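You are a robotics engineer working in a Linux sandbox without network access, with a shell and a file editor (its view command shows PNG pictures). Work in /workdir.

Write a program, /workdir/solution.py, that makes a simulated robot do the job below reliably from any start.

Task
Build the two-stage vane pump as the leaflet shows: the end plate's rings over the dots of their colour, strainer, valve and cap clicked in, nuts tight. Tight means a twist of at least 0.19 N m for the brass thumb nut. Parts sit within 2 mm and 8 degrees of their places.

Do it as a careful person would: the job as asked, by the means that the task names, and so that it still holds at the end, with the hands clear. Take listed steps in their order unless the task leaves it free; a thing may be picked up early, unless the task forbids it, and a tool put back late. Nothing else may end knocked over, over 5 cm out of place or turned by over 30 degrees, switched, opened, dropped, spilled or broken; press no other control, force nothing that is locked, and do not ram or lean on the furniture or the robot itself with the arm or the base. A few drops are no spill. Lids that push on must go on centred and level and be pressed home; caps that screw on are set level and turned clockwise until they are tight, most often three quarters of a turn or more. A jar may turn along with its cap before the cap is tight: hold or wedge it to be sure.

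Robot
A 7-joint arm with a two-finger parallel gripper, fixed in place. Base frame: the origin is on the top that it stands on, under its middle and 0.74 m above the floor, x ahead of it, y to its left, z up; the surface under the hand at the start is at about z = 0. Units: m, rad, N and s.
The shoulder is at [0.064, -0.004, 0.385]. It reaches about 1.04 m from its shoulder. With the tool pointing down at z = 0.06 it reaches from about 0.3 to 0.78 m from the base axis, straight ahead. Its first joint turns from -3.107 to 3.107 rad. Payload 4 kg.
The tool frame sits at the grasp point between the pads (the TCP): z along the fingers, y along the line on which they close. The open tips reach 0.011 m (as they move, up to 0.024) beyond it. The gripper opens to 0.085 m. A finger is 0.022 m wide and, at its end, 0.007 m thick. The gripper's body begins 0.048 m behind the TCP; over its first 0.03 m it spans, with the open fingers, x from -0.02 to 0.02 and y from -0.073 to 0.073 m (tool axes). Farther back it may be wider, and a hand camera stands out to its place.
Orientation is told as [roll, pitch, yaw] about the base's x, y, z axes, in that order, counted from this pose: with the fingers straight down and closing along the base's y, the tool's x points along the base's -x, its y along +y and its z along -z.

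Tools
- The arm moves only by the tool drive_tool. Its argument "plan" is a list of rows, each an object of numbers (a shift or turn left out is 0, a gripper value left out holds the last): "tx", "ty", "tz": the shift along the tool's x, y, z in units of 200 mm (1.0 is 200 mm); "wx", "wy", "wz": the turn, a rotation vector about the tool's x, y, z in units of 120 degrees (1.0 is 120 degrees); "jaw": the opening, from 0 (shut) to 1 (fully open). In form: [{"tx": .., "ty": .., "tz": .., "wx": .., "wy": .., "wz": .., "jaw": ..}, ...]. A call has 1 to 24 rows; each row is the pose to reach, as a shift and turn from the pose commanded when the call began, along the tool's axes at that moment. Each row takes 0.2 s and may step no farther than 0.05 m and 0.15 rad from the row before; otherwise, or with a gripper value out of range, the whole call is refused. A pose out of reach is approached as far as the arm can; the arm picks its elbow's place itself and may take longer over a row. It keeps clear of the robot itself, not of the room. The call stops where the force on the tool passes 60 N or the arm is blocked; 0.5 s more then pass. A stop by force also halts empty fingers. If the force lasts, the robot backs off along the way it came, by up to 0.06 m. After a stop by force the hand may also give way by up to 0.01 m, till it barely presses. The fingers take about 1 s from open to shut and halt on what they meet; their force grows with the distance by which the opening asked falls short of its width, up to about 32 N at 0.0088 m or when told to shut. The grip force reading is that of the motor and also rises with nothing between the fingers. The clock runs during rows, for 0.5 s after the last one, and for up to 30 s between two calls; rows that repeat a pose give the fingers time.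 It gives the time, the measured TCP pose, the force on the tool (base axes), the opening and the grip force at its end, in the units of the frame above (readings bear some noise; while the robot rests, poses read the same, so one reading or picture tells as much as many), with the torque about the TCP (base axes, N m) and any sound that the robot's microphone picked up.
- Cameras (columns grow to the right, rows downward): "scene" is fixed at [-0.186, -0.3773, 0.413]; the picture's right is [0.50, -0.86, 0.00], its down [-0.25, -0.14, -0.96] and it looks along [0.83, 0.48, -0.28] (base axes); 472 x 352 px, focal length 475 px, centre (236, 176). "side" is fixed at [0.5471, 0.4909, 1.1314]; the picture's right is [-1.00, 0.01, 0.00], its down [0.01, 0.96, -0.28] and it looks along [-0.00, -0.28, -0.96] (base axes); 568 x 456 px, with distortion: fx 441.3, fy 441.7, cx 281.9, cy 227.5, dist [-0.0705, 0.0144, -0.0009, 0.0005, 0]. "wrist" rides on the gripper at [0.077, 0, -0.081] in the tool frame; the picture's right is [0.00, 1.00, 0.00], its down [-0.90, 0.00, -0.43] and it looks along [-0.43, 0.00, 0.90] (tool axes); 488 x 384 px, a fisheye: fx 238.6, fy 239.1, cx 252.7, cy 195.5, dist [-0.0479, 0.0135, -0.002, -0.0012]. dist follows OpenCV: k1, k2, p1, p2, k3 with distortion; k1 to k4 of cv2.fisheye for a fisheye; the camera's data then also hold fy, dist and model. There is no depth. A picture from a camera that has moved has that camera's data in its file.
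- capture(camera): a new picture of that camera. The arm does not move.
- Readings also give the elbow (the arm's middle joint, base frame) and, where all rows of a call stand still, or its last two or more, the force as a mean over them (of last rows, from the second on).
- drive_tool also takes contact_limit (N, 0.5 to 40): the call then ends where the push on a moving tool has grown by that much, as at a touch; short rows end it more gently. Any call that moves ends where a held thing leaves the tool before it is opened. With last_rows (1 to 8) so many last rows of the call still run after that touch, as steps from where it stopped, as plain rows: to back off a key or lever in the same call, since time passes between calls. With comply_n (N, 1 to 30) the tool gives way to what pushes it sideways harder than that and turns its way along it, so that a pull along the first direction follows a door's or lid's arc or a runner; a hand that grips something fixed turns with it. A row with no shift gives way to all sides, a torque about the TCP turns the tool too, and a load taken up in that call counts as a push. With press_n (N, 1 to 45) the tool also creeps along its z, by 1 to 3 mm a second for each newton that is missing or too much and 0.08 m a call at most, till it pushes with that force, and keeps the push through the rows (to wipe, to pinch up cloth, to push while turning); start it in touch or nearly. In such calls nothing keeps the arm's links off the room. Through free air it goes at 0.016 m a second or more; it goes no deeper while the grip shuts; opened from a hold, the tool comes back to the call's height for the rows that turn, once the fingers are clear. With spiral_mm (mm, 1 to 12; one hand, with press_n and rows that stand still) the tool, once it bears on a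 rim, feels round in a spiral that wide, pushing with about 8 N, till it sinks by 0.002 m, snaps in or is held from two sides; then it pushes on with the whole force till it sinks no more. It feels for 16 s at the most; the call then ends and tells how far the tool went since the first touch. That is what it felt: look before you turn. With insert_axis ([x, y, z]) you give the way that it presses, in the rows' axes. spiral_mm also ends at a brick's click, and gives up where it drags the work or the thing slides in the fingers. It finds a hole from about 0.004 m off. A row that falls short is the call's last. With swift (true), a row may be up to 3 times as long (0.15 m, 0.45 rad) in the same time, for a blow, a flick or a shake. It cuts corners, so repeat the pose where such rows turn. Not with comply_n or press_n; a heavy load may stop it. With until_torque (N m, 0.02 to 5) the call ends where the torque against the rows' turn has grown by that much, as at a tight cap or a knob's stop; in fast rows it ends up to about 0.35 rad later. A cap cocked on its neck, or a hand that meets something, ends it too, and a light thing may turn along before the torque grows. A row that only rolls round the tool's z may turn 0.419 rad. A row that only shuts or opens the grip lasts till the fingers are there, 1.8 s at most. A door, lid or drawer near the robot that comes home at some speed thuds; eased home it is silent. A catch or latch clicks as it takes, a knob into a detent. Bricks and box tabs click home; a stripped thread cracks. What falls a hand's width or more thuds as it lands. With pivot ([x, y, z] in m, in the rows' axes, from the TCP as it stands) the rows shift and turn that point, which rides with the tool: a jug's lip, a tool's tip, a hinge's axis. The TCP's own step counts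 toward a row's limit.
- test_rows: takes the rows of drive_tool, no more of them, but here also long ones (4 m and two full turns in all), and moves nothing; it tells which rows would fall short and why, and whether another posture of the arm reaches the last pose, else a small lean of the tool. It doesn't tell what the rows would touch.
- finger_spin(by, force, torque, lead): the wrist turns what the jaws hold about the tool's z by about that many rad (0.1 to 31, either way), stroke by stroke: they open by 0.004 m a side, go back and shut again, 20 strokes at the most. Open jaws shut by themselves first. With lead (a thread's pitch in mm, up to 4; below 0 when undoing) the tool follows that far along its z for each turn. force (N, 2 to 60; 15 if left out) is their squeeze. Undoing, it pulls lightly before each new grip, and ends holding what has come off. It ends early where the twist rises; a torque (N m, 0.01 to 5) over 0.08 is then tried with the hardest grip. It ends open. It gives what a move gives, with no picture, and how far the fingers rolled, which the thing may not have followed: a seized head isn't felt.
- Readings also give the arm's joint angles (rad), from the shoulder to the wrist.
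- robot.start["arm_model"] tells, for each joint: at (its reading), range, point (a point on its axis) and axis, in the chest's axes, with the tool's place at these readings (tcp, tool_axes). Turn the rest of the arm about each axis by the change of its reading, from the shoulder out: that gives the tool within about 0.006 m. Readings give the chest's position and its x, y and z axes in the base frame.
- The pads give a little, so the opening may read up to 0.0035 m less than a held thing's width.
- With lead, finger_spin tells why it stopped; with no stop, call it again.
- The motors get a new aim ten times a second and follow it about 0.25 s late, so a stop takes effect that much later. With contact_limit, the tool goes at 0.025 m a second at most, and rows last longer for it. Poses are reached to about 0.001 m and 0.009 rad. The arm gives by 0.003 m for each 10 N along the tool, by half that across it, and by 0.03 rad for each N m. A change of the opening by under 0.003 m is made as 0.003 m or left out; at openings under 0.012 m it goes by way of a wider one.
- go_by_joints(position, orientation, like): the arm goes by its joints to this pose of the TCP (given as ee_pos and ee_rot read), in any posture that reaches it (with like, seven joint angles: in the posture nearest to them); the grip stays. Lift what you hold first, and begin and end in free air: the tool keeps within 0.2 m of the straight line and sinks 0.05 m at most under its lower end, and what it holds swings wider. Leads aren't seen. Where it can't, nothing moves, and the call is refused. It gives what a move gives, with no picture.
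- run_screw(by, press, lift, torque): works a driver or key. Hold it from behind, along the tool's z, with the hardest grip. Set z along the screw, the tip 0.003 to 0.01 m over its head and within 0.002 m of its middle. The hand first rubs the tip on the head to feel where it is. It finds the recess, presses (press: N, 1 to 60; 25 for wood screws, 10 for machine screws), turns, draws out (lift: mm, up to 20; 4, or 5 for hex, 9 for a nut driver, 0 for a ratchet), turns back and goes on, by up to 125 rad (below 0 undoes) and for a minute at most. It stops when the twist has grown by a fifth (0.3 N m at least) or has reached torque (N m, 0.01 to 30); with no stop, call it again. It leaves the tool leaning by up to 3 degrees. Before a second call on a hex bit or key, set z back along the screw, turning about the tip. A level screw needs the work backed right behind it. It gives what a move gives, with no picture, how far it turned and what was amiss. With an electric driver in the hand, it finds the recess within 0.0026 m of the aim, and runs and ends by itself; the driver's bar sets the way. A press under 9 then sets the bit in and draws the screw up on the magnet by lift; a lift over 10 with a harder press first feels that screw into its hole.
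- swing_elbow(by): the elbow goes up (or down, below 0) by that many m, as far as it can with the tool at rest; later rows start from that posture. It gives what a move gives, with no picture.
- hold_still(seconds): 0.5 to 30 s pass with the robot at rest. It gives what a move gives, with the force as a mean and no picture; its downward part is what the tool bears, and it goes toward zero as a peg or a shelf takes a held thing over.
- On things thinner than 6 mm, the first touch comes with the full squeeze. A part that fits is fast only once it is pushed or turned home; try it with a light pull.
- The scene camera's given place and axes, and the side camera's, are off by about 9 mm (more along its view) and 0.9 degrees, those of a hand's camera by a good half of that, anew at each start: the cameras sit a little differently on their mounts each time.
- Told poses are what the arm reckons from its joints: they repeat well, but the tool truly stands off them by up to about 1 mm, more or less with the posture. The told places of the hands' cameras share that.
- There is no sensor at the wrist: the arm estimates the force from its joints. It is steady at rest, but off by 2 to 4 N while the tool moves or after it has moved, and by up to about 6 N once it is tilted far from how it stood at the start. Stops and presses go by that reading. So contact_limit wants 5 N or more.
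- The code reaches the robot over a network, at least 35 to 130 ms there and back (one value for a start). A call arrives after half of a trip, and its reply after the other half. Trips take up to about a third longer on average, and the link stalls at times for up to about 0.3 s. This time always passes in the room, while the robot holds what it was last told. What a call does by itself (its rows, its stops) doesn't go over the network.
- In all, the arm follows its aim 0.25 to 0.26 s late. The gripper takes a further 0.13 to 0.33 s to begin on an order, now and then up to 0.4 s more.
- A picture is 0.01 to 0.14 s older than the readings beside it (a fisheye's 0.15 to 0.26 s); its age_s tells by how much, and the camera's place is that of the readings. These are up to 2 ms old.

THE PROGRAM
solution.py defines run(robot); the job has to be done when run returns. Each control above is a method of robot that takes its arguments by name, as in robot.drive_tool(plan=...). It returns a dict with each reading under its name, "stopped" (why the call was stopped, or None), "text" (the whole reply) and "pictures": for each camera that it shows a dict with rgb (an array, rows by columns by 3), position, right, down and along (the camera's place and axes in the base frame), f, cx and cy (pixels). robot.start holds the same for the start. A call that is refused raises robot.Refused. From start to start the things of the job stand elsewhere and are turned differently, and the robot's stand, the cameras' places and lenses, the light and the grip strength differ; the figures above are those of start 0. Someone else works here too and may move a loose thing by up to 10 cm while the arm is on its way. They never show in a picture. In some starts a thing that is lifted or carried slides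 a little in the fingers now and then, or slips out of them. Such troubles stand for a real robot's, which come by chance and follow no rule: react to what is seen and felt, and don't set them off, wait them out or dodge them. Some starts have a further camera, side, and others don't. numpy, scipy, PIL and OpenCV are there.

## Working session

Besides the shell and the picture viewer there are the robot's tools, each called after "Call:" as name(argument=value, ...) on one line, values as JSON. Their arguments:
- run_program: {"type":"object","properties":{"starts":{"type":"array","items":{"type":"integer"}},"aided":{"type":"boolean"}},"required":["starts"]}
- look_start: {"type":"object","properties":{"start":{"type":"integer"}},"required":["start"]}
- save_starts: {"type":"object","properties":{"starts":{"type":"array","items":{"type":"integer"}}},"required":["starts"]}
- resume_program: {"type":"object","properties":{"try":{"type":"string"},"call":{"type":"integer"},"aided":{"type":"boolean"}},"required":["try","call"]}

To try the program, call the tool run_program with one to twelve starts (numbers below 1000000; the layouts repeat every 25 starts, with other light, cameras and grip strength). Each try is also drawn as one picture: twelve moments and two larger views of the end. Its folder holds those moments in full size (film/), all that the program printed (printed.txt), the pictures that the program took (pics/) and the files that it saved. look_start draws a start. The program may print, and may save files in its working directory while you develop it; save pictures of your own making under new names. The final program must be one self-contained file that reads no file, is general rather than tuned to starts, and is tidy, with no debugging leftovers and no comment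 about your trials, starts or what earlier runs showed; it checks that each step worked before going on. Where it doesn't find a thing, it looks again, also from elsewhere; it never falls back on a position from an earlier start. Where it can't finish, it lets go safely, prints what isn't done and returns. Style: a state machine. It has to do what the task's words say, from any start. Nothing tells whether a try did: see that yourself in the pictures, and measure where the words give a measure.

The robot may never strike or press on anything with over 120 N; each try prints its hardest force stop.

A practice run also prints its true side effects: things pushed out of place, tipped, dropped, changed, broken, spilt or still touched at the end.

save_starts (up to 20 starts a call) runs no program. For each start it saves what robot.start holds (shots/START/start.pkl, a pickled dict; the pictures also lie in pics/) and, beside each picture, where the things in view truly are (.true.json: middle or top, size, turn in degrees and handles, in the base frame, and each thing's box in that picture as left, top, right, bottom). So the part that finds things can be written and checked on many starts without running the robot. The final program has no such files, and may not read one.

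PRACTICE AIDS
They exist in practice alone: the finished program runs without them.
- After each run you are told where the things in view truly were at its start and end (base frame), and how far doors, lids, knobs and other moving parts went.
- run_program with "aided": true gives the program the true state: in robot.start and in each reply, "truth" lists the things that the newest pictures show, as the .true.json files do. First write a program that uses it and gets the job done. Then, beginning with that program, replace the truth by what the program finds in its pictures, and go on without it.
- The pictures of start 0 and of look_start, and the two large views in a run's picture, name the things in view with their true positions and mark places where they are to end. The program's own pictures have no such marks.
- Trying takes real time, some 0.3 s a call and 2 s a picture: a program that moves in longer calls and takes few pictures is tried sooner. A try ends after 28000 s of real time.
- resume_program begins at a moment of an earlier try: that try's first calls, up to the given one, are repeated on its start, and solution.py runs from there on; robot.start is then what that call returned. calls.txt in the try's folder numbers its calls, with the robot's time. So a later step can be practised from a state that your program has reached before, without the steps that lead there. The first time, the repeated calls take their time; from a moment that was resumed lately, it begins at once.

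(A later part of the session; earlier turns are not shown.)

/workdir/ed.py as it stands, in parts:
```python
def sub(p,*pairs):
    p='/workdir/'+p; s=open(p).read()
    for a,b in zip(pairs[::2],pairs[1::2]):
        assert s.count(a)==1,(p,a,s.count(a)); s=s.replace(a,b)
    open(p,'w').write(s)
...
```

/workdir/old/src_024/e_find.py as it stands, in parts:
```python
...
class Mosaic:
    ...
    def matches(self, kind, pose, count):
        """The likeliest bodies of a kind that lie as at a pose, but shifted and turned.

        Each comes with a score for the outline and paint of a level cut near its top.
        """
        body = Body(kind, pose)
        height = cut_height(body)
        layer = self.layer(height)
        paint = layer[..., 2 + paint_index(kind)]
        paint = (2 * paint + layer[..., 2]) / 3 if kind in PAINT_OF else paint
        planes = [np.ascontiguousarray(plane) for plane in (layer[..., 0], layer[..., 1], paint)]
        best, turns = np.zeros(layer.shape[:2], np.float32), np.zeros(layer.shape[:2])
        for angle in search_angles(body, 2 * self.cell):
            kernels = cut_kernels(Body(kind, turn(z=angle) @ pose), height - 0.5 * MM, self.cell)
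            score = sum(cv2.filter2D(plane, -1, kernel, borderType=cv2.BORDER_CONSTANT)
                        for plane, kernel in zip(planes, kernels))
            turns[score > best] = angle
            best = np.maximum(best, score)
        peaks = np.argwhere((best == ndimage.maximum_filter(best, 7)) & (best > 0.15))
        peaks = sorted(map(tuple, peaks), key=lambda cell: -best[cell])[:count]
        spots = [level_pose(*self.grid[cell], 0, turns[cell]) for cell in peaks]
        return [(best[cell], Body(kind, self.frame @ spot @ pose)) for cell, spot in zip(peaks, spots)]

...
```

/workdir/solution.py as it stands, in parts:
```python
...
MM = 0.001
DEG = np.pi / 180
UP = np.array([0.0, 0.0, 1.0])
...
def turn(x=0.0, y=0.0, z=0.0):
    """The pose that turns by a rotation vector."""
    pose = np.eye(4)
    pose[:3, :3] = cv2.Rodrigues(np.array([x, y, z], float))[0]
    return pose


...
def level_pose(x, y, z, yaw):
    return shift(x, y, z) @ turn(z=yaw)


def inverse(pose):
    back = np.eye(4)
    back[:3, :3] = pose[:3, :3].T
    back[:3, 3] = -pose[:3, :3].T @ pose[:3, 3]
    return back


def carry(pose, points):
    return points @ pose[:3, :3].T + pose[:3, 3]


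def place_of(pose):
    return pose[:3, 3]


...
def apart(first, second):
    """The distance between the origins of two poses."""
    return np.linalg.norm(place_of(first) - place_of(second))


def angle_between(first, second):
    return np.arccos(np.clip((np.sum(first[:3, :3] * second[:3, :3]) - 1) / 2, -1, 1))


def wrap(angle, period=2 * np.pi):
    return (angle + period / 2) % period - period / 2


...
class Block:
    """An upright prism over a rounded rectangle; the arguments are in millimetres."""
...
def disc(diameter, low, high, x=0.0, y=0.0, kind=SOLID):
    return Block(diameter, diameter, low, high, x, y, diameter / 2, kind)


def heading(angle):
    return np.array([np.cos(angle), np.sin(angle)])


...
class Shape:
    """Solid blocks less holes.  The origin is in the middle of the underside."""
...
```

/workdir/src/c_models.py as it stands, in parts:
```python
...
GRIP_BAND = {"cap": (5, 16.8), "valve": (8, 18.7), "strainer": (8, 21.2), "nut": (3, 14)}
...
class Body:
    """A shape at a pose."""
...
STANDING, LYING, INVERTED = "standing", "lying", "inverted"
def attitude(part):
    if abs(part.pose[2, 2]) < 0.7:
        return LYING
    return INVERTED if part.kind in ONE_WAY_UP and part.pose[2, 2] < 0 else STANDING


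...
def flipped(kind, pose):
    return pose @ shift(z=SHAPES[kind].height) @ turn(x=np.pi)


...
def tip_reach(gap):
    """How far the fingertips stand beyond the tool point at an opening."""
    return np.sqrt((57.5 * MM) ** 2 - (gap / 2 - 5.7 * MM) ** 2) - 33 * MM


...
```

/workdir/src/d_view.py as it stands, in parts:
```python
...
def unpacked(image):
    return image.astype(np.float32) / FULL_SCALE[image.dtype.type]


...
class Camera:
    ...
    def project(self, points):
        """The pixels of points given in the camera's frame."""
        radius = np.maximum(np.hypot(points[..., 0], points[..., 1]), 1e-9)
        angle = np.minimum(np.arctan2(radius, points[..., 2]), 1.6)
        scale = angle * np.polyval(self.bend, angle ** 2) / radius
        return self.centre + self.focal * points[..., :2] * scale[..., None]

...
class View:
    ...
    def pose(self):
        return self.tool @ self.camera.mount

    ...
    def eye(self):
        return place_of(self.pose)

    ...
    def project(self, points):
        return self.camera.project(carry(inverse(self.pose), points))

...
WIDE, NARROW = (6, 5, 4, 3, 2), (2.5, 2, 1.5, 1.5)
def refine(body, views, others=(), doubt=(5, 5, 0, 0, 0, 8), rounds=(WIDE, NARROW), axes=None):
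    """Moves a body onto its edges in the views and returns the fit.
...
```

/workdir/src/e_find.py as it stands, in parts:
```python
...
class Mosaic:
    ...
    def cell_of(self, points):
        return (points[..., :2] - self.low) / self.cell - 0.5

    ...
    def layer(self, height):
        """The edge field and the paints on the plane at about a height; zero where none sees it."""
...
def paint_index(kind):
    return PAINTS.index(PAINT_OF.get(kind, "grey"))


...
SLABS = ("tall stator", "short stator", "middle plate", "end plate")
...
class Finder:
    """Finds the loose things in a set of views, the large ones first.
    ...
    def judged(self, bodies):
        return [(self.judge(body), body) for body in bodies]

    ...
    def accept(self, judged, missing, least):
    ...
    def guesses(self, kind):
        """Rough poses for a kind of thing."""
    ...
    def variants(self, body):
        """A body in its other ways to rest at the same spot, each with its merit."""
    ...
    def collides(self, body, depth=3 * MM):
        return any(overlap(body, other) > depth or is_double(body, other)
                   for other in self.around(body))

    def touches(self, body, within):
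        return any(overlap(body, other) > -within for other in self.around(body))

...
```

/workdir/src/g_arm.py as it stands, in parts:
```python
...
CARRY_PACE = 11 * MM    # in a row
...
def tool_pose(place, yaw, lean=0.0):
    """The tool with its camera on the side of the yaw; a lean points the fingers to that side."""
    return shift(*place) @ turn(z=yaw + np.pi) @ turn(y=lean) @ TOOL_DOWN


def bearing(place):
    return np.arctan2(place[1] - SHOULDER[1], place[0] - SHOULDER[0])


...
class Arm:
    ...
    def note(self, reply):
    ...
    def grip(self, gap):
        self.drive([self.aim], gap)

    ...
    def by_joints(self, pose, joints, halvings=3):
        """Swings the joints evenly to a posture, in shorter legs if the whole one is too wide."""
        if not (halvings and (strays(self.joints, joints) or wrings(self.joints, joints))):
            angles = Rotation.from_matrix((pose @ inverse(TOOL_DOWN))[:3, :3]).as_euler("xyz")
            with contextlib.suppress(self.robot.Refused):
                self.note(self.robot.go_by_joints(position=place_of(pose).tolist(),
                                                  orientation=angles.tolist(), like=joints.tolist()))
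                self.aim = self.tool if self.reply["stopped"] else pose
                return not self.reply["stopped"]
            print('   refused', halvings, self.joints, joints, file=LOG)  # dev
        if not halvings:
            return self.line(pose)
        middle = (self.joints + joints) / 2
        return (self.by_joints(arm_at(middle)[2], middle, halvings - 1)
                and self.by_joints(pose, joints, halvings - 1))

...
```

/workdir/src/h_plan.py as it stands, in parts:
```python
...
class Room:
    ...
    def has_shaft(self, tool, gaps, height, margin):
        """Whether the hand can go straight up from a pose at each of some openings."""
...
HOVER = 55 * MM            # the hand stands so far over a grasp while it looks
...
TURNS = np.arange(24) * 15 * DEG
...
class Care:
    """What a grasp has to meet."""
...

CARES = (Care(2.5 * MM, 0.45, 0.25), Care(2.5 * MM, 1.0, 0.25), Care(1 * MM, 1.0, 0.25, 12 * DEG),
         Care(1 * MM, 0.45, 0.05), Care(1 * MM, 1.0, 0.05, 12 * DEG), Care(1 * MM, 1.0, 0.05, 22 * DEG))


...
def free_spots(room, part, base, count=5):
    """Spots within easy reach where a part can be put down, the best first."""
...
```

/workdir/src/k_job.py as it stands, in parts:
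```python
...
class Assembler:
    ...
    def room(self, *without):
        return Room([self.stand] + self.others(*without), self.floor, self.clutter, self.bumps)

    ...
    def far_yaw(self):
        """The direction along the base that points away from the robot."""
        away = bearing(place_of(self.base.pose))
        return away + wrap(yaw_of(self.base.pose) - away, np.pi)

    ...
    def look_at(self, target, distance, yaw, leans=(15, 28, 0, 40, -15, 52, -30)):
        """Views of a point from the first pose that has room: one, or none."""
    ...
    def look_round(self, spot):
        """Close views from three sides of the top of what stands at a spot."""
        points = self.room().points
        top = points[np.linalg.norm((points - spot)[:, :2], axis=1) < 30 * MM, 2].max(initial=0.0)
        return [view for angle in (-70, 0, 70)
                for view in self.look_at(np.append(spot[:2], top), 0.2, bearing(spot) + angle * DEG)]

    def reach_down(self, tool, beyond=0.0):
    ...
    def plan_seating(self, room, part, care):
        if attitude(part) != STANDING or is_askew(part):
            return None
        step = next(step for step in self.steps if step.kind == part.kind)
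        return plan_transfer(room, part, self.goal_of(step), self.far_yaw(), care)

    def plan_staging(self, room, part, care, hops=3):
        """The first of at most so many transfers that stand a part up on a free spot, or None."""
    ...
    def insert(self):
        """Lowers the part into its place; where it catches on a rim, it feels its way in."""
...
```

```bash
cd /workdir && cat src/e_find.py
```

```text
# ---------------------------------------------------------------------------------------------
# Finding things
# ---------------------------------------------------------------------------------------------

BENCH_HALF = (0.62, 0.36)   # things are looked for so far along and across the base
TALLEST_CLUTTER = 0.125


def edge_field(image, floor):
    """Edge directions as (cos, sin) of twice their angle, scaled to one where they are strong."""
    image = image.reshape(*image.shape[:2], -1)
    along, across = (cv2.Sobel(image, -1, *order, scale=1 / 8).reshape(image.shape)
                     for order in ((1, 0), (0, 1)))
    edges = np.dstack([np.sum(along ** 2 - across ** 2, 2), np.sum(2 * along * across, 2)])
    return edges / (np.linalg.norm(edges, axis=2, keepdims=True) + floor ** 2)


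class Mosaic:
    """Several views laid over each other on level planes, in a frame that stands on the bench."""

    def __init__(self, views, frame, half, cell, screens=()):
        self.views, self.frame, self.cell, self.screens = views, frame, cell, screens
        self.low = -np.array(half)
        self.grid = plan_grid(self.low, half, cell).astype(np.float32)
        self.layers = {}

    def cell_of(self, points):
        return (points[..., :2] - self.low) / self.cell - 0.5

    def window(self, place, reach):
        centre = carry(inverse(self.frame), place)
        low, high = (np.maximum(self.cell_of(centre + side), 0).astype(int) for side in (-reach, reach))
        return slice(low[1], high[1]), slice(low[0], high[0])

    def screened(self, eye, height):
        """The cells of a plane that the screens hide from an eye."""
        mask = np.zeros(self.grid.shape[:2], np.uint8)
        for body in self.screens:
            for block in body.shape.solids:
                points = carry(inverse(self.frame) @ body.pose, block.hull)
                points = points[(points[:, 2] > height + 2 * MM) & (points[:, 2] < eye[2] - 20 * MM)]
                if len(points):
                    points = eye + (points - eye) * (height - eye[2]) / (points[:, 2:] - eye[2])
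                    cv2.fillConvexPoly(mask, cv2.convexHull(self.cell_of(points).astype(np.int32)), 1)
        return cv2.dilate(mask, np.ones((3, 3))) > 0

    def sightings(self, height):
        """For each view: its window in the grid, the pixels of those cells and their weights."""
        for view in self.views:
            eye = carry(inverse(self.frame), view.eye)
            window = self.window(view.eye, 1.3 * eye[2])
            cells = self.grid[window]
            if min(cells.shape[:2]) < 3:
                continue
            points = np.dstack([cells, np.full_like(cells[..., 0], height)])
            pixels = view.camera.project(carry((inverse(view.pose) @ self.frame).astype("f4"), points))
            weight = (eye[2] / np.linalg.norm(points - eye.astype("f4"), axis=2)) ** 5
            weight *= sample(view.usable, pixels) > 0.99
            yield view, window, pixels, weight * ~self.screened(eye, height)[window]

    def layer(self, height):
        """The edge field and the paints on the plane at about a height; zero where none sees it."""
        level = round(height / (2 * self.cell))
        if level not in self.layers:
            sums = np.zeros((*self.grid.shape[:2], 3 + len(PAINTS)), np.float32)
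            for view, window, pixels, weight in self.sightings(2 * self.cell * level):
                edges = edge_field(sample(view.tones, pixels), 0.03)
                values = np.dstack([edges, sample(view.paints, pixels), np.ones_like(weight)])
                sums[window] += weight[..., None] * values
            sums /= sums[..., -1:] + 0.02
            self.layers[level] = [packed(sums[..., k], np.int8) for k in range(2 + len(PAINTS))]
        return self.layers[level]

    def matches(self, kind, pose, count):
        """The likeliest bodies of a kind that lie as at a pose, but shifted and turned.

        Each comes with a score for the outline and paint of a level cut near its top.
        """
        body = Body(kind, pose)
        height = cut_height(body)
        *edges, strange, paint = (unpacked(self.layer(height)[k]) for k in (0, 1, 2, 2 + paint_index(kind)))
        planes = (*edges, (2 * paint + strange) / 3 if kind in PAINT_OF else paint)
        best, turns = np.zeros((2, *paint.shape), np.float32)
        for angle in search_angles(body, 2 * self.cell):
            kernels = cut_kernels(Body(kind, turn(z=angle) @ pose), height - 0.5 * MM, self.cell)
            score = sum(cv2.filter2D(plane, -1, kernel, borderType=cv2.BORDER_CONSTANT)
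                        for plane, kernel in zip(planes, kernels))
            turns[score > best] = angle
            best = np.maximum(best, score)
        peaks = np.argwhere((best == ndimage.maximum_filter(best, 7)) & (best > 0.15))
        peaks = sorted(map(tuple, peaks), key=lambda cell: -best[cell])[:count]
        spots = [level_pose(*self.grid[cell], 0, turns[cell]) for cell in peaks]
        return [(best[cell], Body(kind, self.frame @ spot @ pose)) for cell, spot in zip(peaks, spots)]

    def strange_cells(self):
        """The cells of the bench's top that look like something else from most sides."""
        strange, seen = np.zeros((2, *self.grid.shape[:2]), np.float32)
        for view, window, pixels, weight in self.sightings(4 * MM):
            strange[window] += (weight > 0) * (sample(view.paints, pixels)[..., 0] > 0.5)
            seen[window] += weight > 0
        return (seen > 1) & (strange > 0.7 * seen)


def is_unexplained(points, known):
    """Which points stand over no known body's footprint."""
    footprints = cKDTree(np.vstack([body.skin[:, :2] for body in known]))
    return footprints.query(points[..., :2])[0] > 10 * MM


def find_clutter(views, base, known):
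    """Points round the things that have no model: the wider one is, the taller it is taken to be."""
    mosaic = Mosaic(views, base.pose, BENCH_HALF, 3 * MM, known)
    cells = carry(base.pose, np.pad(mosaic.grid, ((0, 0), (0, 0), (0, 1))))
    solid = ndimage.binary_opening(mosaic.strange_cells() & is_unexplained(cells, known))
    groups, count = ndimage.label(ndimage.binary_dilation(solid, iterations=8))
    solid = ndimage.binary_erosion(ndimage.binary_dilation(solid, iterations=4), iterations=3)
    points = [np.zeros((0, 3))]
    for patch in (solid & (groups == group + 1) for group in range(count)):
        height = min(TALLEST_CLUTTER, 2.5 * mosaic.cell * np.sqrt(patch.sum()))
        rim = cells[::2, ::2][(patch & ~ndimage.binary_erosion(patch, iterations=2))[::2, ::2]]
        points += [rim + rise * UP for rise in np.arange(4 * MM, height, 10 * MM)]
        points.append(cells[::4, ::4][patch[::4, ::4]] + height * UP)
    return np.vstack(points)


def paint_index(kind):
    return PAINTS.index(PAINT_OF.get(kind, "grey"))


def cut_height(body):
    """The height at which a body's outline looks most alike from all sides."""
    if body.kind in ROUND and attitude(body) == LYING:
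        return body.middle[2]
    points = body.skin
    reach = np.linalg.norm((points - body.middle)[:, :2], axis=1)
    return 38 * MM if body.kind == "base" else points[reach > 0.98 * reach.max(), 2].max()


def search_angles(body, step):
    """The turns at which a body's outline differs by about a step."""
    if body.kind in ROUND and attitude(body) != LYING and not repeat_angle(body.kind):
        return [0.0]
    period = 2 * np.pi if body.kind in ONE_WAY_UP and attitude(body) == LYING else np.pi
    return period * spread(period * body.shape.span, step, least=8)


def cut_kernels(body, height, cell):
    """Weights for the edge field and the paint round a body whose middle is over the origin."""
    reach = (np.ceil(body.shape.span / cell) + 4.5) * cell
    cells = plan_grid((-reach, -reach), (reach, reach), cell)
    outside = body.distance(np.dstack([cells, np.full_like(cells[..., 0], height)]))
    inside = (outside < 0).astype(np.float32)
    ring = cv2.dilate(inside, np.ones((7, 7))) - cv2.dilate(inside, np.ones((3, 3)))
    slope = edge_field(cv2.GaussianBlur(inside, (0, 0), 0.7), 0.25)
    slope /= 2 * np.linalg.norm(slope, axis=2).sum()
    return slope[..., 0], slope[..., 1], (inside / inside.sum() - ring / ring.sum()) / 2


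def rest_poses(kind, height):
    """The poses in which a thing can rest at a height, with its middle over the origin."""
    poses = [np.eye(4)]
    if kind in ONE_WAY_UP & ROUND:
        poses.append(turn(x=np.pi))
    if kind in ROUND or kind in VANES:
        poses.append(turn(y=np.pi / 2))
    if kind in VANES or "stator" in kind:
        poses.append(turn(x=np.pi / 2))
    return [resting(kind, pose, height * UP) for pose in poses]


def best_views(body, views, others, count):
    """The views that show most of a body, and largest."""
    points = body.skin[body.skin[:, 2] > body.middle[2] - 1 * MM]
    points = points[::1 + len(points) // 30]
    views = sorted(views, key=lambda view: np.linalg.norm(view.eye - body.middle))[:2 * count]
    merits = [view.sees(points, others).mean() / np.linalg.norm(view.eye - body.middle) ** 2
              for view in views]
    return [views[k] for k in np.argsort(merits)[::-1][:count] if merits[k] > 0.2 * max(merits)]


def paint_share(body, points, paint, views, others=()):
    """How much of what the views show of some points on a body has a paint."""
    shares = [np.zeros(1)]
    for view in views:
        hidden = body.shape.hides(points, carry(inverse(body.pose), view.eye))
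        shown = carry(body.pose, points[~hidden])
        shown = shown[view.sees(shown, others)]
        if len(shown):
            shares.append(sample(view.paints, view.project(shown)[None])[0, :, PAINTS.index(paint)])
    return np.concatenate(shares).mean()


def red_side(body, points, views, others=()):
    """The side (1 or -1, along x) on which marks at mirrored points are red; 0 if it is unclear."""
    near, far = (paint_share(body, points * [side, 1, 1], "red", views, others) for side in (1, -1))
    return int(np.sign(near - far)) if abs(near - far) > 0.1 else 0


def likeness(body, views, others):
    """How well a body's silhouette covers the patch of its paint in the views, from 0 to 1."""
    hits = total = 1e-3
    for view in views:
        distance = np.linalg.norm(view.eye - body.middle)
        reach = 1.15 * view.camera.focal * (body.shape.span + 8 * MM) / distance
        pixels = view.project(body.middle) + plan_grid(-reach, reach, reach[0] / 18).reshape(-1, 2)
        behind = view.at_height(pixels, -1 * MM)
        ways = (behind - view.eye) / np.linalg.norm(behind - view.eye, axis=1, keepdims=True)
        inside, rim, near = (body.hides(behind, view.eye, margin * MM) for margin in (-0.5, 1.5, 7))
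        near[near] = view.sees(view.eye + distance * ways[near])
        total += 0.5 * np.sum(near & inside)
        near[near] = view.sees(view.eye + distance * ways[near], others)
        backed = near.copy()
        backed[near] = ~view.sees(behind[near], others)
        paints = sample(view.paints, pixels[None])[0]
        strange, own = paints[:, 0], paints[:, paint_index(body.kind)]
        if body.kind in PAINT_OF:
            hit, spill = np.where(backed, own, (own + strange) / 2), np.where(backed, own, strange)
        else:
            hit, spill = np.where(backed, 0.6 * own, own), np.where(backed, 0, strange)
        hits += hit[near & inside].sum()
        total += 0.5 * np.sum(near & inside) + spill[near & ~rim].sum()
    return hits / (total + 10)


def neighbours(body, bodies, reach):
    return [other for other in bodies if other is not body
            and np.linalg.norm(other.middle - body.middle) < other.shape.span + body.shape.span + reach]


def overlap(first, second):
    """How deep two bodies reach into each other."""
    return -min(first.distance(second.skin).min(), second.distance(first.skin).min())


def locate_base(views, screens):
    """The body that is most like the pump's base in some views, and its fit."""
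    centre = np.mean([view.eye for view in views], axis=0)
    mosaic = Mosaic(views, shift(*centre[:2]), (0.6, 0.6), 3 * MM, screens)
    found = [(0.0, None)]
    for _, match in mosaic.matches("base", np.eye(4), 3):
        for angle in (0, np.pi):
            base = Body("base", match.pose @ turn(z=angle))
            fit = refine(base, views, screens, doubt=(8, 8, 4, 1, 1, 5), rounds=(WIDE, WIDE, NARROW))
            face = base.shape.skin[np.abs(base.shape.skin[:, 2] - 30 * MM) < 9 * MM]
            found.append((fit.support * paint_share(base, face, "teal", views, screens), base))
    return max(found, key=lambda f: f[0])


def locate_leaflet(views, base, screens):
    """The leaning leaflet that stands beside the base, and the support of its fit."""
    along = np.linspace(-0.2, 0.2, 9)
    paper = [(x, 0, z) for x in along for z in (0.012, 0.04, 0.1)]
    sides = [(x, 0, z) for x in (-0.22, 0.22) for z in (0.02, 0.04, 0.06)]
    lean = turn(x=-LEAFLET_LEAN)
    points = np.vstack([carry(lean, np.array(paper + sides)), [(x, -0.008, 0) for x in along]])
    weights = np.repeat([1 / len(paper), -0.5 / len(sides), -0.5 / len(along)], [len(paper), len(sides), len(along)])
    spots = raised(plan_grid((-0.2, 0.08), (0.2, 0.4), 8 * MM).reshape(-1, 2), 0.0)
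    found = []
    for side, angle in itertools.product((0, np.pi), np.arange(-15, 16, 2.5) * DEG):
        frame = base.pose @ turn(z=side + angle)
        values = np.zeros((2, len(spots), len(points)))
        for view in views:
            pixels = view.project(carry(frame, spots[:, None] + points))
            shown = view.camera.shows(pixels) * sample(view.usable, pixels)
            values += shown * sample(view.paints, pixels)[..., 0], shown
        score = (values[0] + 0.05) / (values[1] + 0.1) @ weights
        found.append((score.max(), frame @ shift(*spots[score.argmax()]) @ lean))
    leaflet = Body("leaflet", max(found, key=lambda f: f[0])[1])
    fit = refine(leaflet, views, screens, doubt=(10, 10, 0, 0, 0, 3), rounds=(WIDE, WIDE, NARROW))
    return fit.support, leaflet


SLABS = ("tall stator", "short stator", "middle plate", "end plate")
FIXTURES = ("valve holder", "vane holder", "plate rest")
SMALL_PARTS = (*sorted(ROUND), *sorted(VANES))
SHELVES = {"base": 7.2 * MM, "vane holder": 8 * MM, "valve holder": 8 * MM, "plate rest": 12 * MM}


def sort_of(kind):
    return kind and kind.split()[-1]


def is_double(first, second):
    """Whether two bodies are the same thing, found twice."""
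    return sort_of(first.kind) == sort_of(second.kind) and any(
        np.mean(one.distance(other.skin) < 1 * MM) > 0.45
        for one, other in ((first, second), (second, first)))


class Finder:
    """Finds the loose things in a set of views, the large ones first.

    A part that has gone astray is also looked for on top of the other things.
    """

    def __init__(self, views, base, fixed, astray=None):
        self.views, self.fixed, self.astray = views, fixed, astray
        self.floor = base.pose[2, 3]
        self.coarse, self.fine = (Mosaic(views, base.pose, BENCH_HALF, cell, fixed)
                                  for cell in (3 * MM, 1.5 * MM))
        self.found, self.hints, self.close_ups = [], (), {}

    def find(self, kinds, hints=()):
        """The best bodies for a list of kinds that don't overlap.

        A hint that still fits well saves the search, and one that fits a little stands in if the
        search finds nothing; but not so for the sort of part that has gone astray.
        """
        missing, self.hints = list(kinds), hints
        for tier in (SLABS, FIXTURES, SMALL_PARTS):
            judged = self.judged(Body(hint.kind, hint.pose) for hint in hints if hint.kind in tier)
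            trusted = [pair for pair in judged if sort_of(pair[1].kind) != sort_of(self.astray)]
            self.accept(trusted, missing, 0.45)
            judged += self.judged(body for kind in tier if kind in missing for body in self.guesses(kind))
            self.accept(judged, missing, 0.24)
            self.accept(trusted + [pair for pair in judged if pair[1].kind == "plate rest"], missing, 0.12)
        return self.found

    def judged(self, bodies):
        return [(self.judge(body), body) for body in bodies]

    def credit(self, body):
        """How likely a body is in itself: things stay near where they were, and large ones lie flat."""
        near = any(hint.kind == body.kind and np.linalg.norm(hint.middle - body.middle) < 0.15
                   for hint in self.hints)
        return (1.0 if near else 0.7) * (0.7 if body.kind in SLABS and attitude(body) == LYING else 1.0)

    def accept(self, judged, missing, least):
        for merit, body in sorted(judged, key=lambda pair: -pair[0] * self.credit(pair[1])):
            if body.kind in missing and merit > least and body not in self.found and not self.collides(body):
                if merit < 0.45 and body.kind in SMALL_PARTS:
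                    merit, body = max([(merit, body), *self.variants(body)], key=lambda pair: pair[0])
                body.merit = merit  # dev
                missing.remove(body.kind)
                self.found.append(body)

    def places(self, kind):
        """Where a kind of thing may rest: a mosaic, a height and how many guesses that is worth."""
        if kind not in SMALL_PARTS:
            yield self.coarse, 0.0, 10
            if kind.endswith("plate") or kind == self.astray:
                yield self.coarse, SHELVES["plate rest"], 10
            return
        yield self.fine, 0.0, 10
        for body in self.fixed + self.found:
            heights = {SHELVES[body.kind]} if body.kind in SHELVES else set()
            if kind == self.astray and body.kind in ("base", *SLABS, *FIXTURES):
                heights.add(38 * MM if body.kind == "base" else body.skin[:, 2].max() - self.floor)
            if heights and body not in self.close_ups:
                frame = shift(*body.middle[:2], self.floor)
                half = (body.shape.radius + 20 * MM,) * 2
                self.close_ups[body] = Mosaic(self.views, frame, half, 1.5 * MM, self.fixed)
            yield from ((self.close_ups[body], height, 4) for height in heights)

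    def guesses(self, kind):
        """Rough poses for a kind of thing."""
        guesses = []
        for mosaic, height, count in self.places(kind):
            matches = [match for pose in rest_poses(kind, height)
                       for match in mosaic.matches(kind, pose, 25)]
            bodies = (body for _, body in sorted(matches, key=lambda match: -match[0])
                      if not self.collides(body, 4 * MM) and self.is_borne(body, 5 * MM))
            guesses += itertools.islice(bodies, count)
        if kind == "plate rest":
            guesses += [Body(kind, plate.pose @ shift(0, side * 45 * MM, self.floor - plate.bottom))
                        for plate in self.found if plate.bottom > 6 * MM for side in (-1, 1)]
        return guesses

    def variants(self, body):
        """A body in its other ways to rest at the same spot, each with its merit."""
        for pose in rest_poses(body.kind, body.bottom):
            for angle in search_angles(Body(body.kind, pose), 8 * MM):
                other = Body(body.kind, level_pose(*body.middle[:2], 0, angle) @ pose)
                merit = self.judge(other)
                if not self.collides(other):
                    yield merit, other

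    def around(self, body, reach=0.0):
        return neighbours(body, self.fixed + self.found, reach)

    def collides(self, body, depth=3 * MM):
        return any(overlap(body, other) > depth or is_double(body, other)
                   for other in self.around(body))

    def touches(self, body, within):
        return any(overlap(body, other) > -within for other in self.around(body))

    def is_borne(self, body, within):
        return body.bottom < self.floor + 2 * MM or body.kind in SLABS or self.touches(body, within)

    def judge(self, body):
        """Fits a body to the views and tells how well its edges and its paint agree with them."""
        others = self.around(body, 80 * MM)
        views = best_views(body, self.views, others, 4)
        loose = body.bottom > self.floor + 2 * MM
        rounds = ((4, 3, 2.5), NARROW)
        fit = refine(body, views, others, (3, 3, 2 * loose, 0, 0, 8), rounds)
        if body.kind == "end plate":
            side = red_side(body, RING_POINTS, views, others)
            body.pose = body.pose @ turn(z=np.pi * (side < 0)) if side else flipped(body.kind, body.pose)
            fit = refine(body, views, others, (1, 1, loose, 0, 0, 2), (NARROW,))
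        if body.kind == self.astray or (body.kind in SMALL_PARTS and self.touches(body, 1 * MM)):
            tilted = Body(body.kind, body.pose)
            better = refine(tilted, views, others, (2, 2, 2, 8, 8, 8), (WIDE, *rounds))
            if is_askew(tilted) and better.support > fit.support + 0.06:
                body.pose, fit = tilted.pose, better
        return fit.support * likeness(body, views, others) * self.is_borne(body, 2.5 * MM)
```

```bash
cd /workdir && for f in src/*.py; do grep -v '# dev$' $f | awk -v f=$f 'length>100{print f": "length": "$0}'; done
```

```text
src/c_models.py: 101:     "robot stand": Shape(Block(212, 348, 60, 100, 15, 42), disc(220, 0, 60), disc(100, 100, 450, 60),
src/c_models.py: 102: DOT_POINTS = np.array(list(itertools.product(range(30, 41, 2), (-26.8, 26.8), range(17, 28, 2)))) * MM
src/c_models.py: 102:     """The pose, turned like the one given, of a part whose middle is over a spot that it rests on."""
src/d_view.py: 102:     doubt = np.array([6 * MM] * 3 + [DEG] * 3 + [10 * MM, 10 * MM, MM, 0.1 * DEG, 0.1 * DEG, 3 * DEG])
src/e_find.py: 104:         low, high = (np.maximum(self.cell_of(centre + side), 0).astype(int) for side in (-reach, reach))
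src/e_find.py: 101:                 points = points[(points[:, 2] > height + 2 * MM) & (points[:, 2] < eye[2] - 20 * MM)]
src/e_find.py: 102:                     cv2.fillConvexPoly(mask, cv2.convexHull(self.cell_of(points).astype(np.int32)), 1)
src/e_find.py: 103:             pixels = view.camera.project(carry((inverse(view.pose) @ self.frame).astype("f4"), points))
src/e_find.py: 108:         *edges, strange, paint = (unpacked(self.layer(height)[k]) for k in (0, 1, 2, 2 + paint_index(kind)))
src/e_find.py: 103:         return [(best[cell], Body(kind, self.frame @ spot @ pose)) for cell, spot in zip(peaks, spots)]
src/e_find.py: 101:     """Points round the things that have no model: the wider one is, the taller it is taken to be."""
src/e_find.py: 104:             and np.linalg.norm(other.middle - body.middle) < other.shape.span + body.shape.span + reach]
src/e_find.py: 101:             fit = refine(base, views, screens, doubt=(8, 8, 4, 1, 1, 5), rounds=(WIDE, WIDE, NARROW))
src/e_find.py: 117:     weights = np.repeat([1 / len(paper), -0.5 / len(sides), -0.5 / len(along)], [len(paper), len(sides), len(along)])
src/e_find.py: 106:             judged += self.judged(body for kind in tier if kind in missing for body in self.guesses(kind))
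src/e_find.py: 107:             self.accept(trusted + [pair for pair in judged if pair[1].kind == "plate rest"], missing, 0.12)
src/e_find.py: 104:         """How likely a body is in itself: things stay near where they were, and large ones lie flat."""
src/e_find.py: 104:         return (1.0 if near else 0.7) * (0.7 if body.kind in SLABS and attitude(body) == LYING else 1.0)
src/e_find.py: 109:             if body.kind in missing and merit > least and body not in self.found and not self.collides(body):
src/e_find.py: 102:                     merit, body = max([(merit, body), *self.variants(body)], key=lambda pair: pair[0])
src/e_find.py: 105:             body.pose = body.pose @ turn(z=np.pi * (side < 0)) if side else flipped(body.kind, body.pose)
src/g_arm.py: 103: SPLAY = 0.65            # such a push also moves the tool outwards: by this times its give and outreach
src/g_arm.py: 105:     """Joint angles that reach a tool pose with the elbow up (the easiest or the most alike), or None."""
src/g_arm.py: 103:     return min(choices, key=strain if like is None else lambda q: np.abs(q - like).sum(), default=None)
src/g_arm.py: 106:         """Goes gently to a pose and corrects what the joints' friction leaves over, unless it touches."""
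src/g_arm.py: 101:                                                   orientation=angles.tolist(), like=joints.tolist()))
src/g_arm.py: 103:             if not share or apart(tool, path[-1]) > CARRY_PACE or angle_between(tool, path[-1]) > 0.07:
src/g_arm.py: 102:         """One leg of a route.  A load goes slowly, unless the wrist is too near to being straight."""
src/h_plan.py: 108:         if any(apart(tool, bump) < 15 * MM and angle_between(tool, bump) < 22 * DEG for bump in self.bumps):
src/h_plan.py: 107:                 upright.append(tool_pose(place_of(alike[-1]), np.arctan2(-pose[0, 1], pose[1, 1]) + np.pi))
src/h_plan.py: 104:          Care(1 * MM, 0.45, 0.05), Care(1 * MM, 1.0, 0.05, 12 * DEG), Care(1 * MM, 1.0, 0.05, 22 * DEG))
src/h_plan.py: 101:     band = np.array(GRIP_BAND[kind]) * MM if kind in GRIP_BAND and not endwise else (0, shape.height)
src/h_plan.py: 103:             arrives = room.has_shaft(last, (width + 8 * MM, width), goal.stroke + 30 * MM, care.margin)
src/h_plan.py: 105:             place = np.append(heading(yaw) * (depth * np.tan(lean) - 12 * MM), part.shape.height - depth)
src/k_job.py: 103:         return self.base.pose @ level_pose(step.x * MM, step.y * MM, (step.seat + rise) * MM, step.yaw)
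src/k_job.py: 101:                 for view in self.look_at(np.append(spot[:2], top), 0.2, bearing(spot) + angle * DEG)]
src/k_job.py: 109:         for angle, leans in ((-90, (0, -12)), (0, (25, 12)), (0, (0, -12)), (90, (-25, -12)), (90, (0, 12))):
src/k_job.py: 111:             self.views += self.look_at(middle, 0.24, self.far_yaw() + (angle + 8 * self.troubles) * DEG, leans)
src/k_job.py: 101:         finder = Finder(views, self.base, fixed, (self.part or step).kind if self.troubles else None)
src/k_job.py: 114:                 if self.plan_staging(room, staged, care, left) if left else self.plan_seating(room, staged, care):
src/k_job.py: 101:         tool = tool_pose(carry(part.pose, (part.shape.height + tip_reach(0.0)) * UP), self.far_yaw())
src/k_job.py: 101:         """Runs a nut down its stud till it twice bears the twist, then gives it the hardest grip."""
src/k_job.py: 110:         for spot, angle in itertools.product(free_spots(room, part, self.base), sorted(wrap(TURNS), key=abs)):
src/k_job.py: 109:             if CARES[0].suits(tool) and room.has_shaft(tool, (self.transfer.width + 8 * MM,), HOVER, 2 * MM):
```

```bash
cd /workdir && cat > /tmp/e.py <<'E'
import sys; sys.path.insert(0,'/workdir')
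from ed import sub
sub('src/c_models.py',
'''    "robot stand": Shape(Block(212, 348, 60, 100, 15, 42), disc(220, 0, 60), disc(100, 100, 450, 60),
                         disc(80, 100, 700, -55, 165), step=50),''',
'''    "robot stand": Shape(Block(212, 348, 60, 100, 15, 42), disc(220, 0, 60),
                         disc(100, 100, 450, 60), disc(80, 100, 700, -55, 165), step=50),''',
'''DOT_POINTS = np.array(list(itertools.product(range(30, 41, 2), (-26.8, 26.8), range(17, 28, 2)))) * MM''',
'''DOT_POINTS = np.array([(x, y, z) for x in range(30, 41, 2) for y in (-26.8, 26.8)
                       for z in range(17, 28, 2)]) * MM''',
'''"""The pose, turned like the one given, of a part whose middle is over a spot that it rests on."""''',
'''"""The pose, turned like the one given, of a part that rests with its middle over a spot."""''')
sub('src/d_view.py',
'''    doubt = np.array([6 * MM] * 3 + [DEG] * 3 + [10 * MM, 10 * MM, MM, 0.1 * DEG, 0.1 * DEG, 3 * DEG])''',
'''    doubt = np.array([6, 6, 6, 1, 1, 1, 10, 10, 1, 0.1, 0.1, 3]) * np.repeat([MM, DEG, MM, DEG], 3)''')
sub('src/e_find.py',
'''        low, high = (np.maximum(self.cell_of(centre + side), 0).astype(int) for side in (-reach, reach))''',
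'''        low, high = np.maximum(self.cell_of(centre + [[-reach], [reach]]), 0).astype(int)''',
'''                points = points[(points[:, 2] > height + 2 * MM) & (points[:, 2] < eye[2] - 20 * MM)]
''','''                levels = points[:, 2]
                points = points[(levels > height + 2 * MM) & (levels < eye[2] - 20 * MM)]
''',
'''                    cv2.fillConvexPoly(mask, cv2.convexHull(self.cell_of(points).astype(np.int32)), 1)
''','''                    hull = cv2.convexHull(self.cell_of(points).astype(np.int32))
                    cv2.fillConvexPoly(mask, hull, 1)
''',
'''            pixels = view.camera.project(carry((inverse(view.pose) @ self.frame).astype("f4"), points))
''','''            to_camera = (inverse(view.pose) @ self.frame).astype("f4")
            pixels = view.camera.project(carry(to_camera, points))
''',
'''        *edges, strange, paint = (unpacked(self.layer(height)[k]) for k in (0, 1, 2, 2 + paint_index(kind)))
''','''        layer = self.layer(height)
        *edges, strange, paint = (unpacked(layer[k]) for k in (0, 1, 2, 2 + paint_index(kind)))
''',
'''        spots = [level_pose(*self.grid[cell], 0, turns[cell]) for cell in peaks]
        return [(best[cell], Body(kind, self.frame @ spot @ pose)) for cell, spot in zip(peaks, spots)]''',
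'''        spots = [self.frame @ level_pose(*self.grid[cell], 0, turns[cell]) for cell in peaks]
        return [(best[cell], Body(kind, spot @ pose)) for cell, spot in zip(peaks, spots)]''',
'''"""Points round the things that have no model: the wider one is, the taller it is taken to be."""''',
'''"""Points round the things that have no model: the wider one is, the taller it may be."""''',
'''    return [other for other in bodies if other is not body
            and np.linalg.norm(other.middle - body.middle) < other.shape.span + body.shape.span + reach]''',
'''    reach += body.shape.span
    return [other for other in bodies if other is not body
            and np.linalg.norm(other.middle - body.middle) < other.shape.span + reach]''',
'''            fit = refine(base, views, screens, doubt=(8, 8, 4, 1, 1, 5), rounds=(WIDE, WIDE, NARROW))''',
'''            fit = refine(base, views, screens, (8, 8, 4, 1, 1, 5), (WIDE, WIDE, NARROW))''',
'''    weights = np.repeat([1 / len(paper), -0.5 / len(sides), -0.5 / len(along)], [len(paper), len(sides), len(along)])
''','''    counts = len(paper), len(sides), len(along)
    weights = np.repeat(np.divide((1, -0.5, -0.5), counts), counts)
''',
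'''            judged += self.judged(body for kind in tier if kind in missing for body in self.guesses(kind))
            self.accept(judged, missing, 0.24)
            self.accept(trusted + [pair for pair in judged if pair[1].kind == "plate rest"], missing, 0.12)
''','''            judged += self.judged(body for kind in tier if kind in missing
                                  for body in self.guesses(kind))
            self.accept(judged, missing, 0.24)
            covered = [pair for pair in judged if pair[1].kind == "plate rest"]
            self.accept(trusted + covered, missing, 0.12)
''',
'''"""How likely a body is in itself: things stay near where they were, and large ones lie flat."""''',
'''"""How likely a body is in itself: things stay near where they were, and slabs lie flat."""''',
'''        return (1.0 if near else 0.7) * (0.7 if body.kind in SLABS and attitude(body) == LYING else 1.0)
''','''        on_edge = body.kind in SLABS and attitude(body) == LYING
        return (1.0 if near else 0.7) * (0.7 if on_edge else 1.0)
''',
'''            if body.kind in missing and merit > least and body not in self.found and not self.collides(body):
''','''            wanted = body.kind in missing and merit > least and body not in self.found
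            if wanted and not self.collides(body):
''',
'''                    merit, body = max([(merit, body), *self.variants(body)], key=lambda pair: pair[0])
''','''                    rivals = [(merit, body), *self.variants(body)]
                    merit, body = max(rivals, key=lambda pair: pair[0])
''',
'''            body.pose = body.pose @ turn(z=np.pi * (side < 0)) if side else flipped(body.kind, body.pose)
''','''            body.pose = (body.pose @ turn(z=np.pi * (side < 0)) if side
                         else flipped(body.kind, body.pose))
''')
sub('src/g_arm.py',
'''# such a push also moves the tool outwards: by this times its give and outreach''','''# such a push moves the tool outwards by this times its give and outreach''',
'''"""Joint angles that reach a tool pose with the elbow up (the easiest or the most alike), or None."""''',
'''"""The easiest or the most alike joint angles that reach a pose with the elbow up, or None."""''',
'''    return min(choices, key=strain if like is None else lambda q: np.abs(q - like).sum(), default=None)
''','''    cost = strain if like is None else lambda q: np.abs(q - like).sum()
    return min(choices, key=cost, default=None)
''',
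'''"""Goes gently to a pose and corrects what the joints' friction leaves over, unless it touches."""''',
'''"""Goes gently to a pose, unless it touches, and makes up for the joints' friction."""''',
'''                self.note(self.robot.go_by_joints(position=place_of(pose).tolist(),
                                                  orientation=angles.tolist(), like=joints.tolist()))
''','''                self.note(self.robot.go_by_joints(position=place_of(pose).tolist(),
                                                  orientation=angles.tolist(),
                                                  like=joints.tolist()))
''',
'''            if not share or apart(tool, path[-1]) > CARRY_PACE or angle_between(tool, path[-1]) > 0.07:
''','''            is_due = apart(tool, path[-1]) > CARRY_PACE or angle_between(tool, path[-1]) > 0.07
            if is_due or not share:
''',
'''"""One leg of a route.  A load goes slowly, unless the wrist is too near to being straight."""''',
'''"""One leg of a route.  A load goes slowly, unless the wrist is nearly straight."""''')
sub('src/h_plan.py',
'''        if any(apart(tool, bump) < 15 * MM and angle_between(tool, bump) < 22 * DEG for bump in self.bumps):
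''','''        if any(apart(tool, bump) < 15 * MM and angle_between(tool, bump) < 22 * DEG
               for bump in self.bumps):
''',
'''                upright.append(tool_pose(place_of(alike[-1]), np.arctan2(-pose[0, 1], pose[1, 1]) + np.pi))
''','''                yaw = np.arctan2(-pose[0, 1], pose[1, 1]) + np.pi
                upright.append(tool_pose(place_of(alike[-1]), yaw))
''',
'''CARES = (Care(2.5 * MM, 0.45, 0.25), Care(2.5 * MM, 1.0, 0.25), Care(1 * MM, 1.0, 0.25, 12 * DEG),
         Care(1 * MM, 0.45, 0.05), Care(1 * MM, 1.0, 0.05, 12 * DEG), Care(1 * MM, 1.0, 0.05, 22 * DEG))''',
'''CARES = (Care(2.5 * MM, 0.45, 0.25), Care(2.5 * MM, 1.0, 0.25),
         Care(1 * MM, 1.0, 0.25, 12 * DEG), Care(1 * MM, 0.45, 0.05),
         Care(1 * MM, 1.0, 0.05, 12 * DEG), Care(1 * MM, 1.0, 0.05, 22 * DEG))''',
'''    band = np.array(GRIP_BAND[kind]) * MM if kind in GRIP_BAND and not endwise else (0, shape.height)
''','''    is_banded = kind in GRIP_BAND and not endwise
    band = np.array(GRIP_BAND[kind]) * MM if is_banded else (0, shape.height)
''',
'''            arrives = room.has_shaft(last, (width + 8 * MM, width), goal.stroke + 30 * MM, care.margin)
''','''            arrives = room.has_shaft(last, (width + 8 * MM, width), goal.stroke + 30 * MM,
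                                     care.margin)
''',
'''            place = np.append(heading(yaw) * (depth * np.tan(lean) - 12 * MM), part.shape.height - depth)
''','''            outwards = depth * np.tan(lean) - 12 * MM
            place = np.append(outwards * heading(yaw), part.shape.height - depth)
''')
sub('src/k_job.py',
'''        return self.base.pose @ level_pose(step.x * MM, step.y * MM, (step.seat + rise) * MM, step.yaw)
''','''        place = np.array([step.x, step.y, step.seat + rise]) * MM
        return self.base.pose @ level_pose(*place, step.yaw)
''',
'''        return [view for angle in (-70, 0, 70)
                for view in self.look_at(np.append(spot[:2], top), 0.2, bearing(spot) + angle * DEG)]
''','''        target = np.append(spot[:2], top)
        return [view for angle in (-70, 0, 70)
                for view in self.look_at(target, 0.2, bearing(spot) + angle * DEG)]
''',
'''        for angle, leans in ((-90, (0, -12)), (0, (25, 12)), (0, (0, -12)), (90, (-25, -12)), (90, (0, 12))):
            self.views += self.look_at(middle, 0.24, self.far_yaw() + (angle + 8 * self.troubles) * DEG, leans)
''','''        for angle, leans in ((-90, (0, -12)), (0, (25, 12)), (0, (0, -12)),
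                             (90, (-25, -12)), (90, (0, 12))):
            yaw = self.far_yaw() + (angle + 8 * self.troubles) * DEG
            self.views += self.look_at(middle, 0.24, yaw, leans)
''',
'''        finder = Finder(views, self.base, fixed, (self.part or step).kind if self.troubles else None)
        rises = np.arange(0, step.entry - step.seat, 4) if finder.astray == step.kind else ()
''','''        astray = (self.part or step).kind if self.troubles else None
        finder = Finder(views, self.base, fixed, astray)
        rises = np.arange(0, step.entry - step.seat, 4) if astray == step.kind else ()
''',
'''                if self.plan_staging(room, staged, care, left) if left else self.plan_seating(room, staged, care):
''','''                if (self.plan_staging(room, staged, care, left) if left
                        else self.plan_seating(room, staged, care)):
''',
'''        tool = tool_pose(carry(part.pose, (part.shape.height + tip_reach(0.0)) * UP), self.far_yaw())
''','''        top = carry(part.pose, part.shape.height * UP)
        tool = tool_pose(top + tip_reach(0.0) * UP, self.far_yaw())
''',
'''"""Runs a nut down its stud till it twice bears the twist, then gives it the hardest grip."""''',
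'''"""Runs a nut down till it twice bears the twist, then turns it with the hardest grip."""''',
'''        for spot, angle in itertools.product(free_spots(room, part, self.base), sorted(wrap(TURNS), key=abs)):
''','''        spots, gaps = free_spots(room, part, self.base), (self.transfer.width + 8 * MM,)
        for spot, angle in itertools.product(spots, sorted(wrap(TURNS), key=abs)):
''',
'''room.has_shaft(tool, (self.transfer.width + 8 * MM,), HOVER, 2 * MM):''','''room.has_shaft(tool, gaps, HOVER, 2 * MM):''')
E
python3 /tmp/e.py;  for f in src/*.py; do grep -v '# dev$' $f | awk -v f=$f 'length>100{print f": "length": "$0}'; done; python3 mk.py x_tab.py x_dev.py; ls resume.json; df -h /workdir | tail -1; du -sh runs; python3 -m pyflakes solution.py 2>&1 | head
```

```text
ATTR? astype
/dev/vda        252G  7.2G   74G   9% /
5.7G	runs
python3.13: No module named pyflakesls: cannot access 'resume.json': No such file or directory
```

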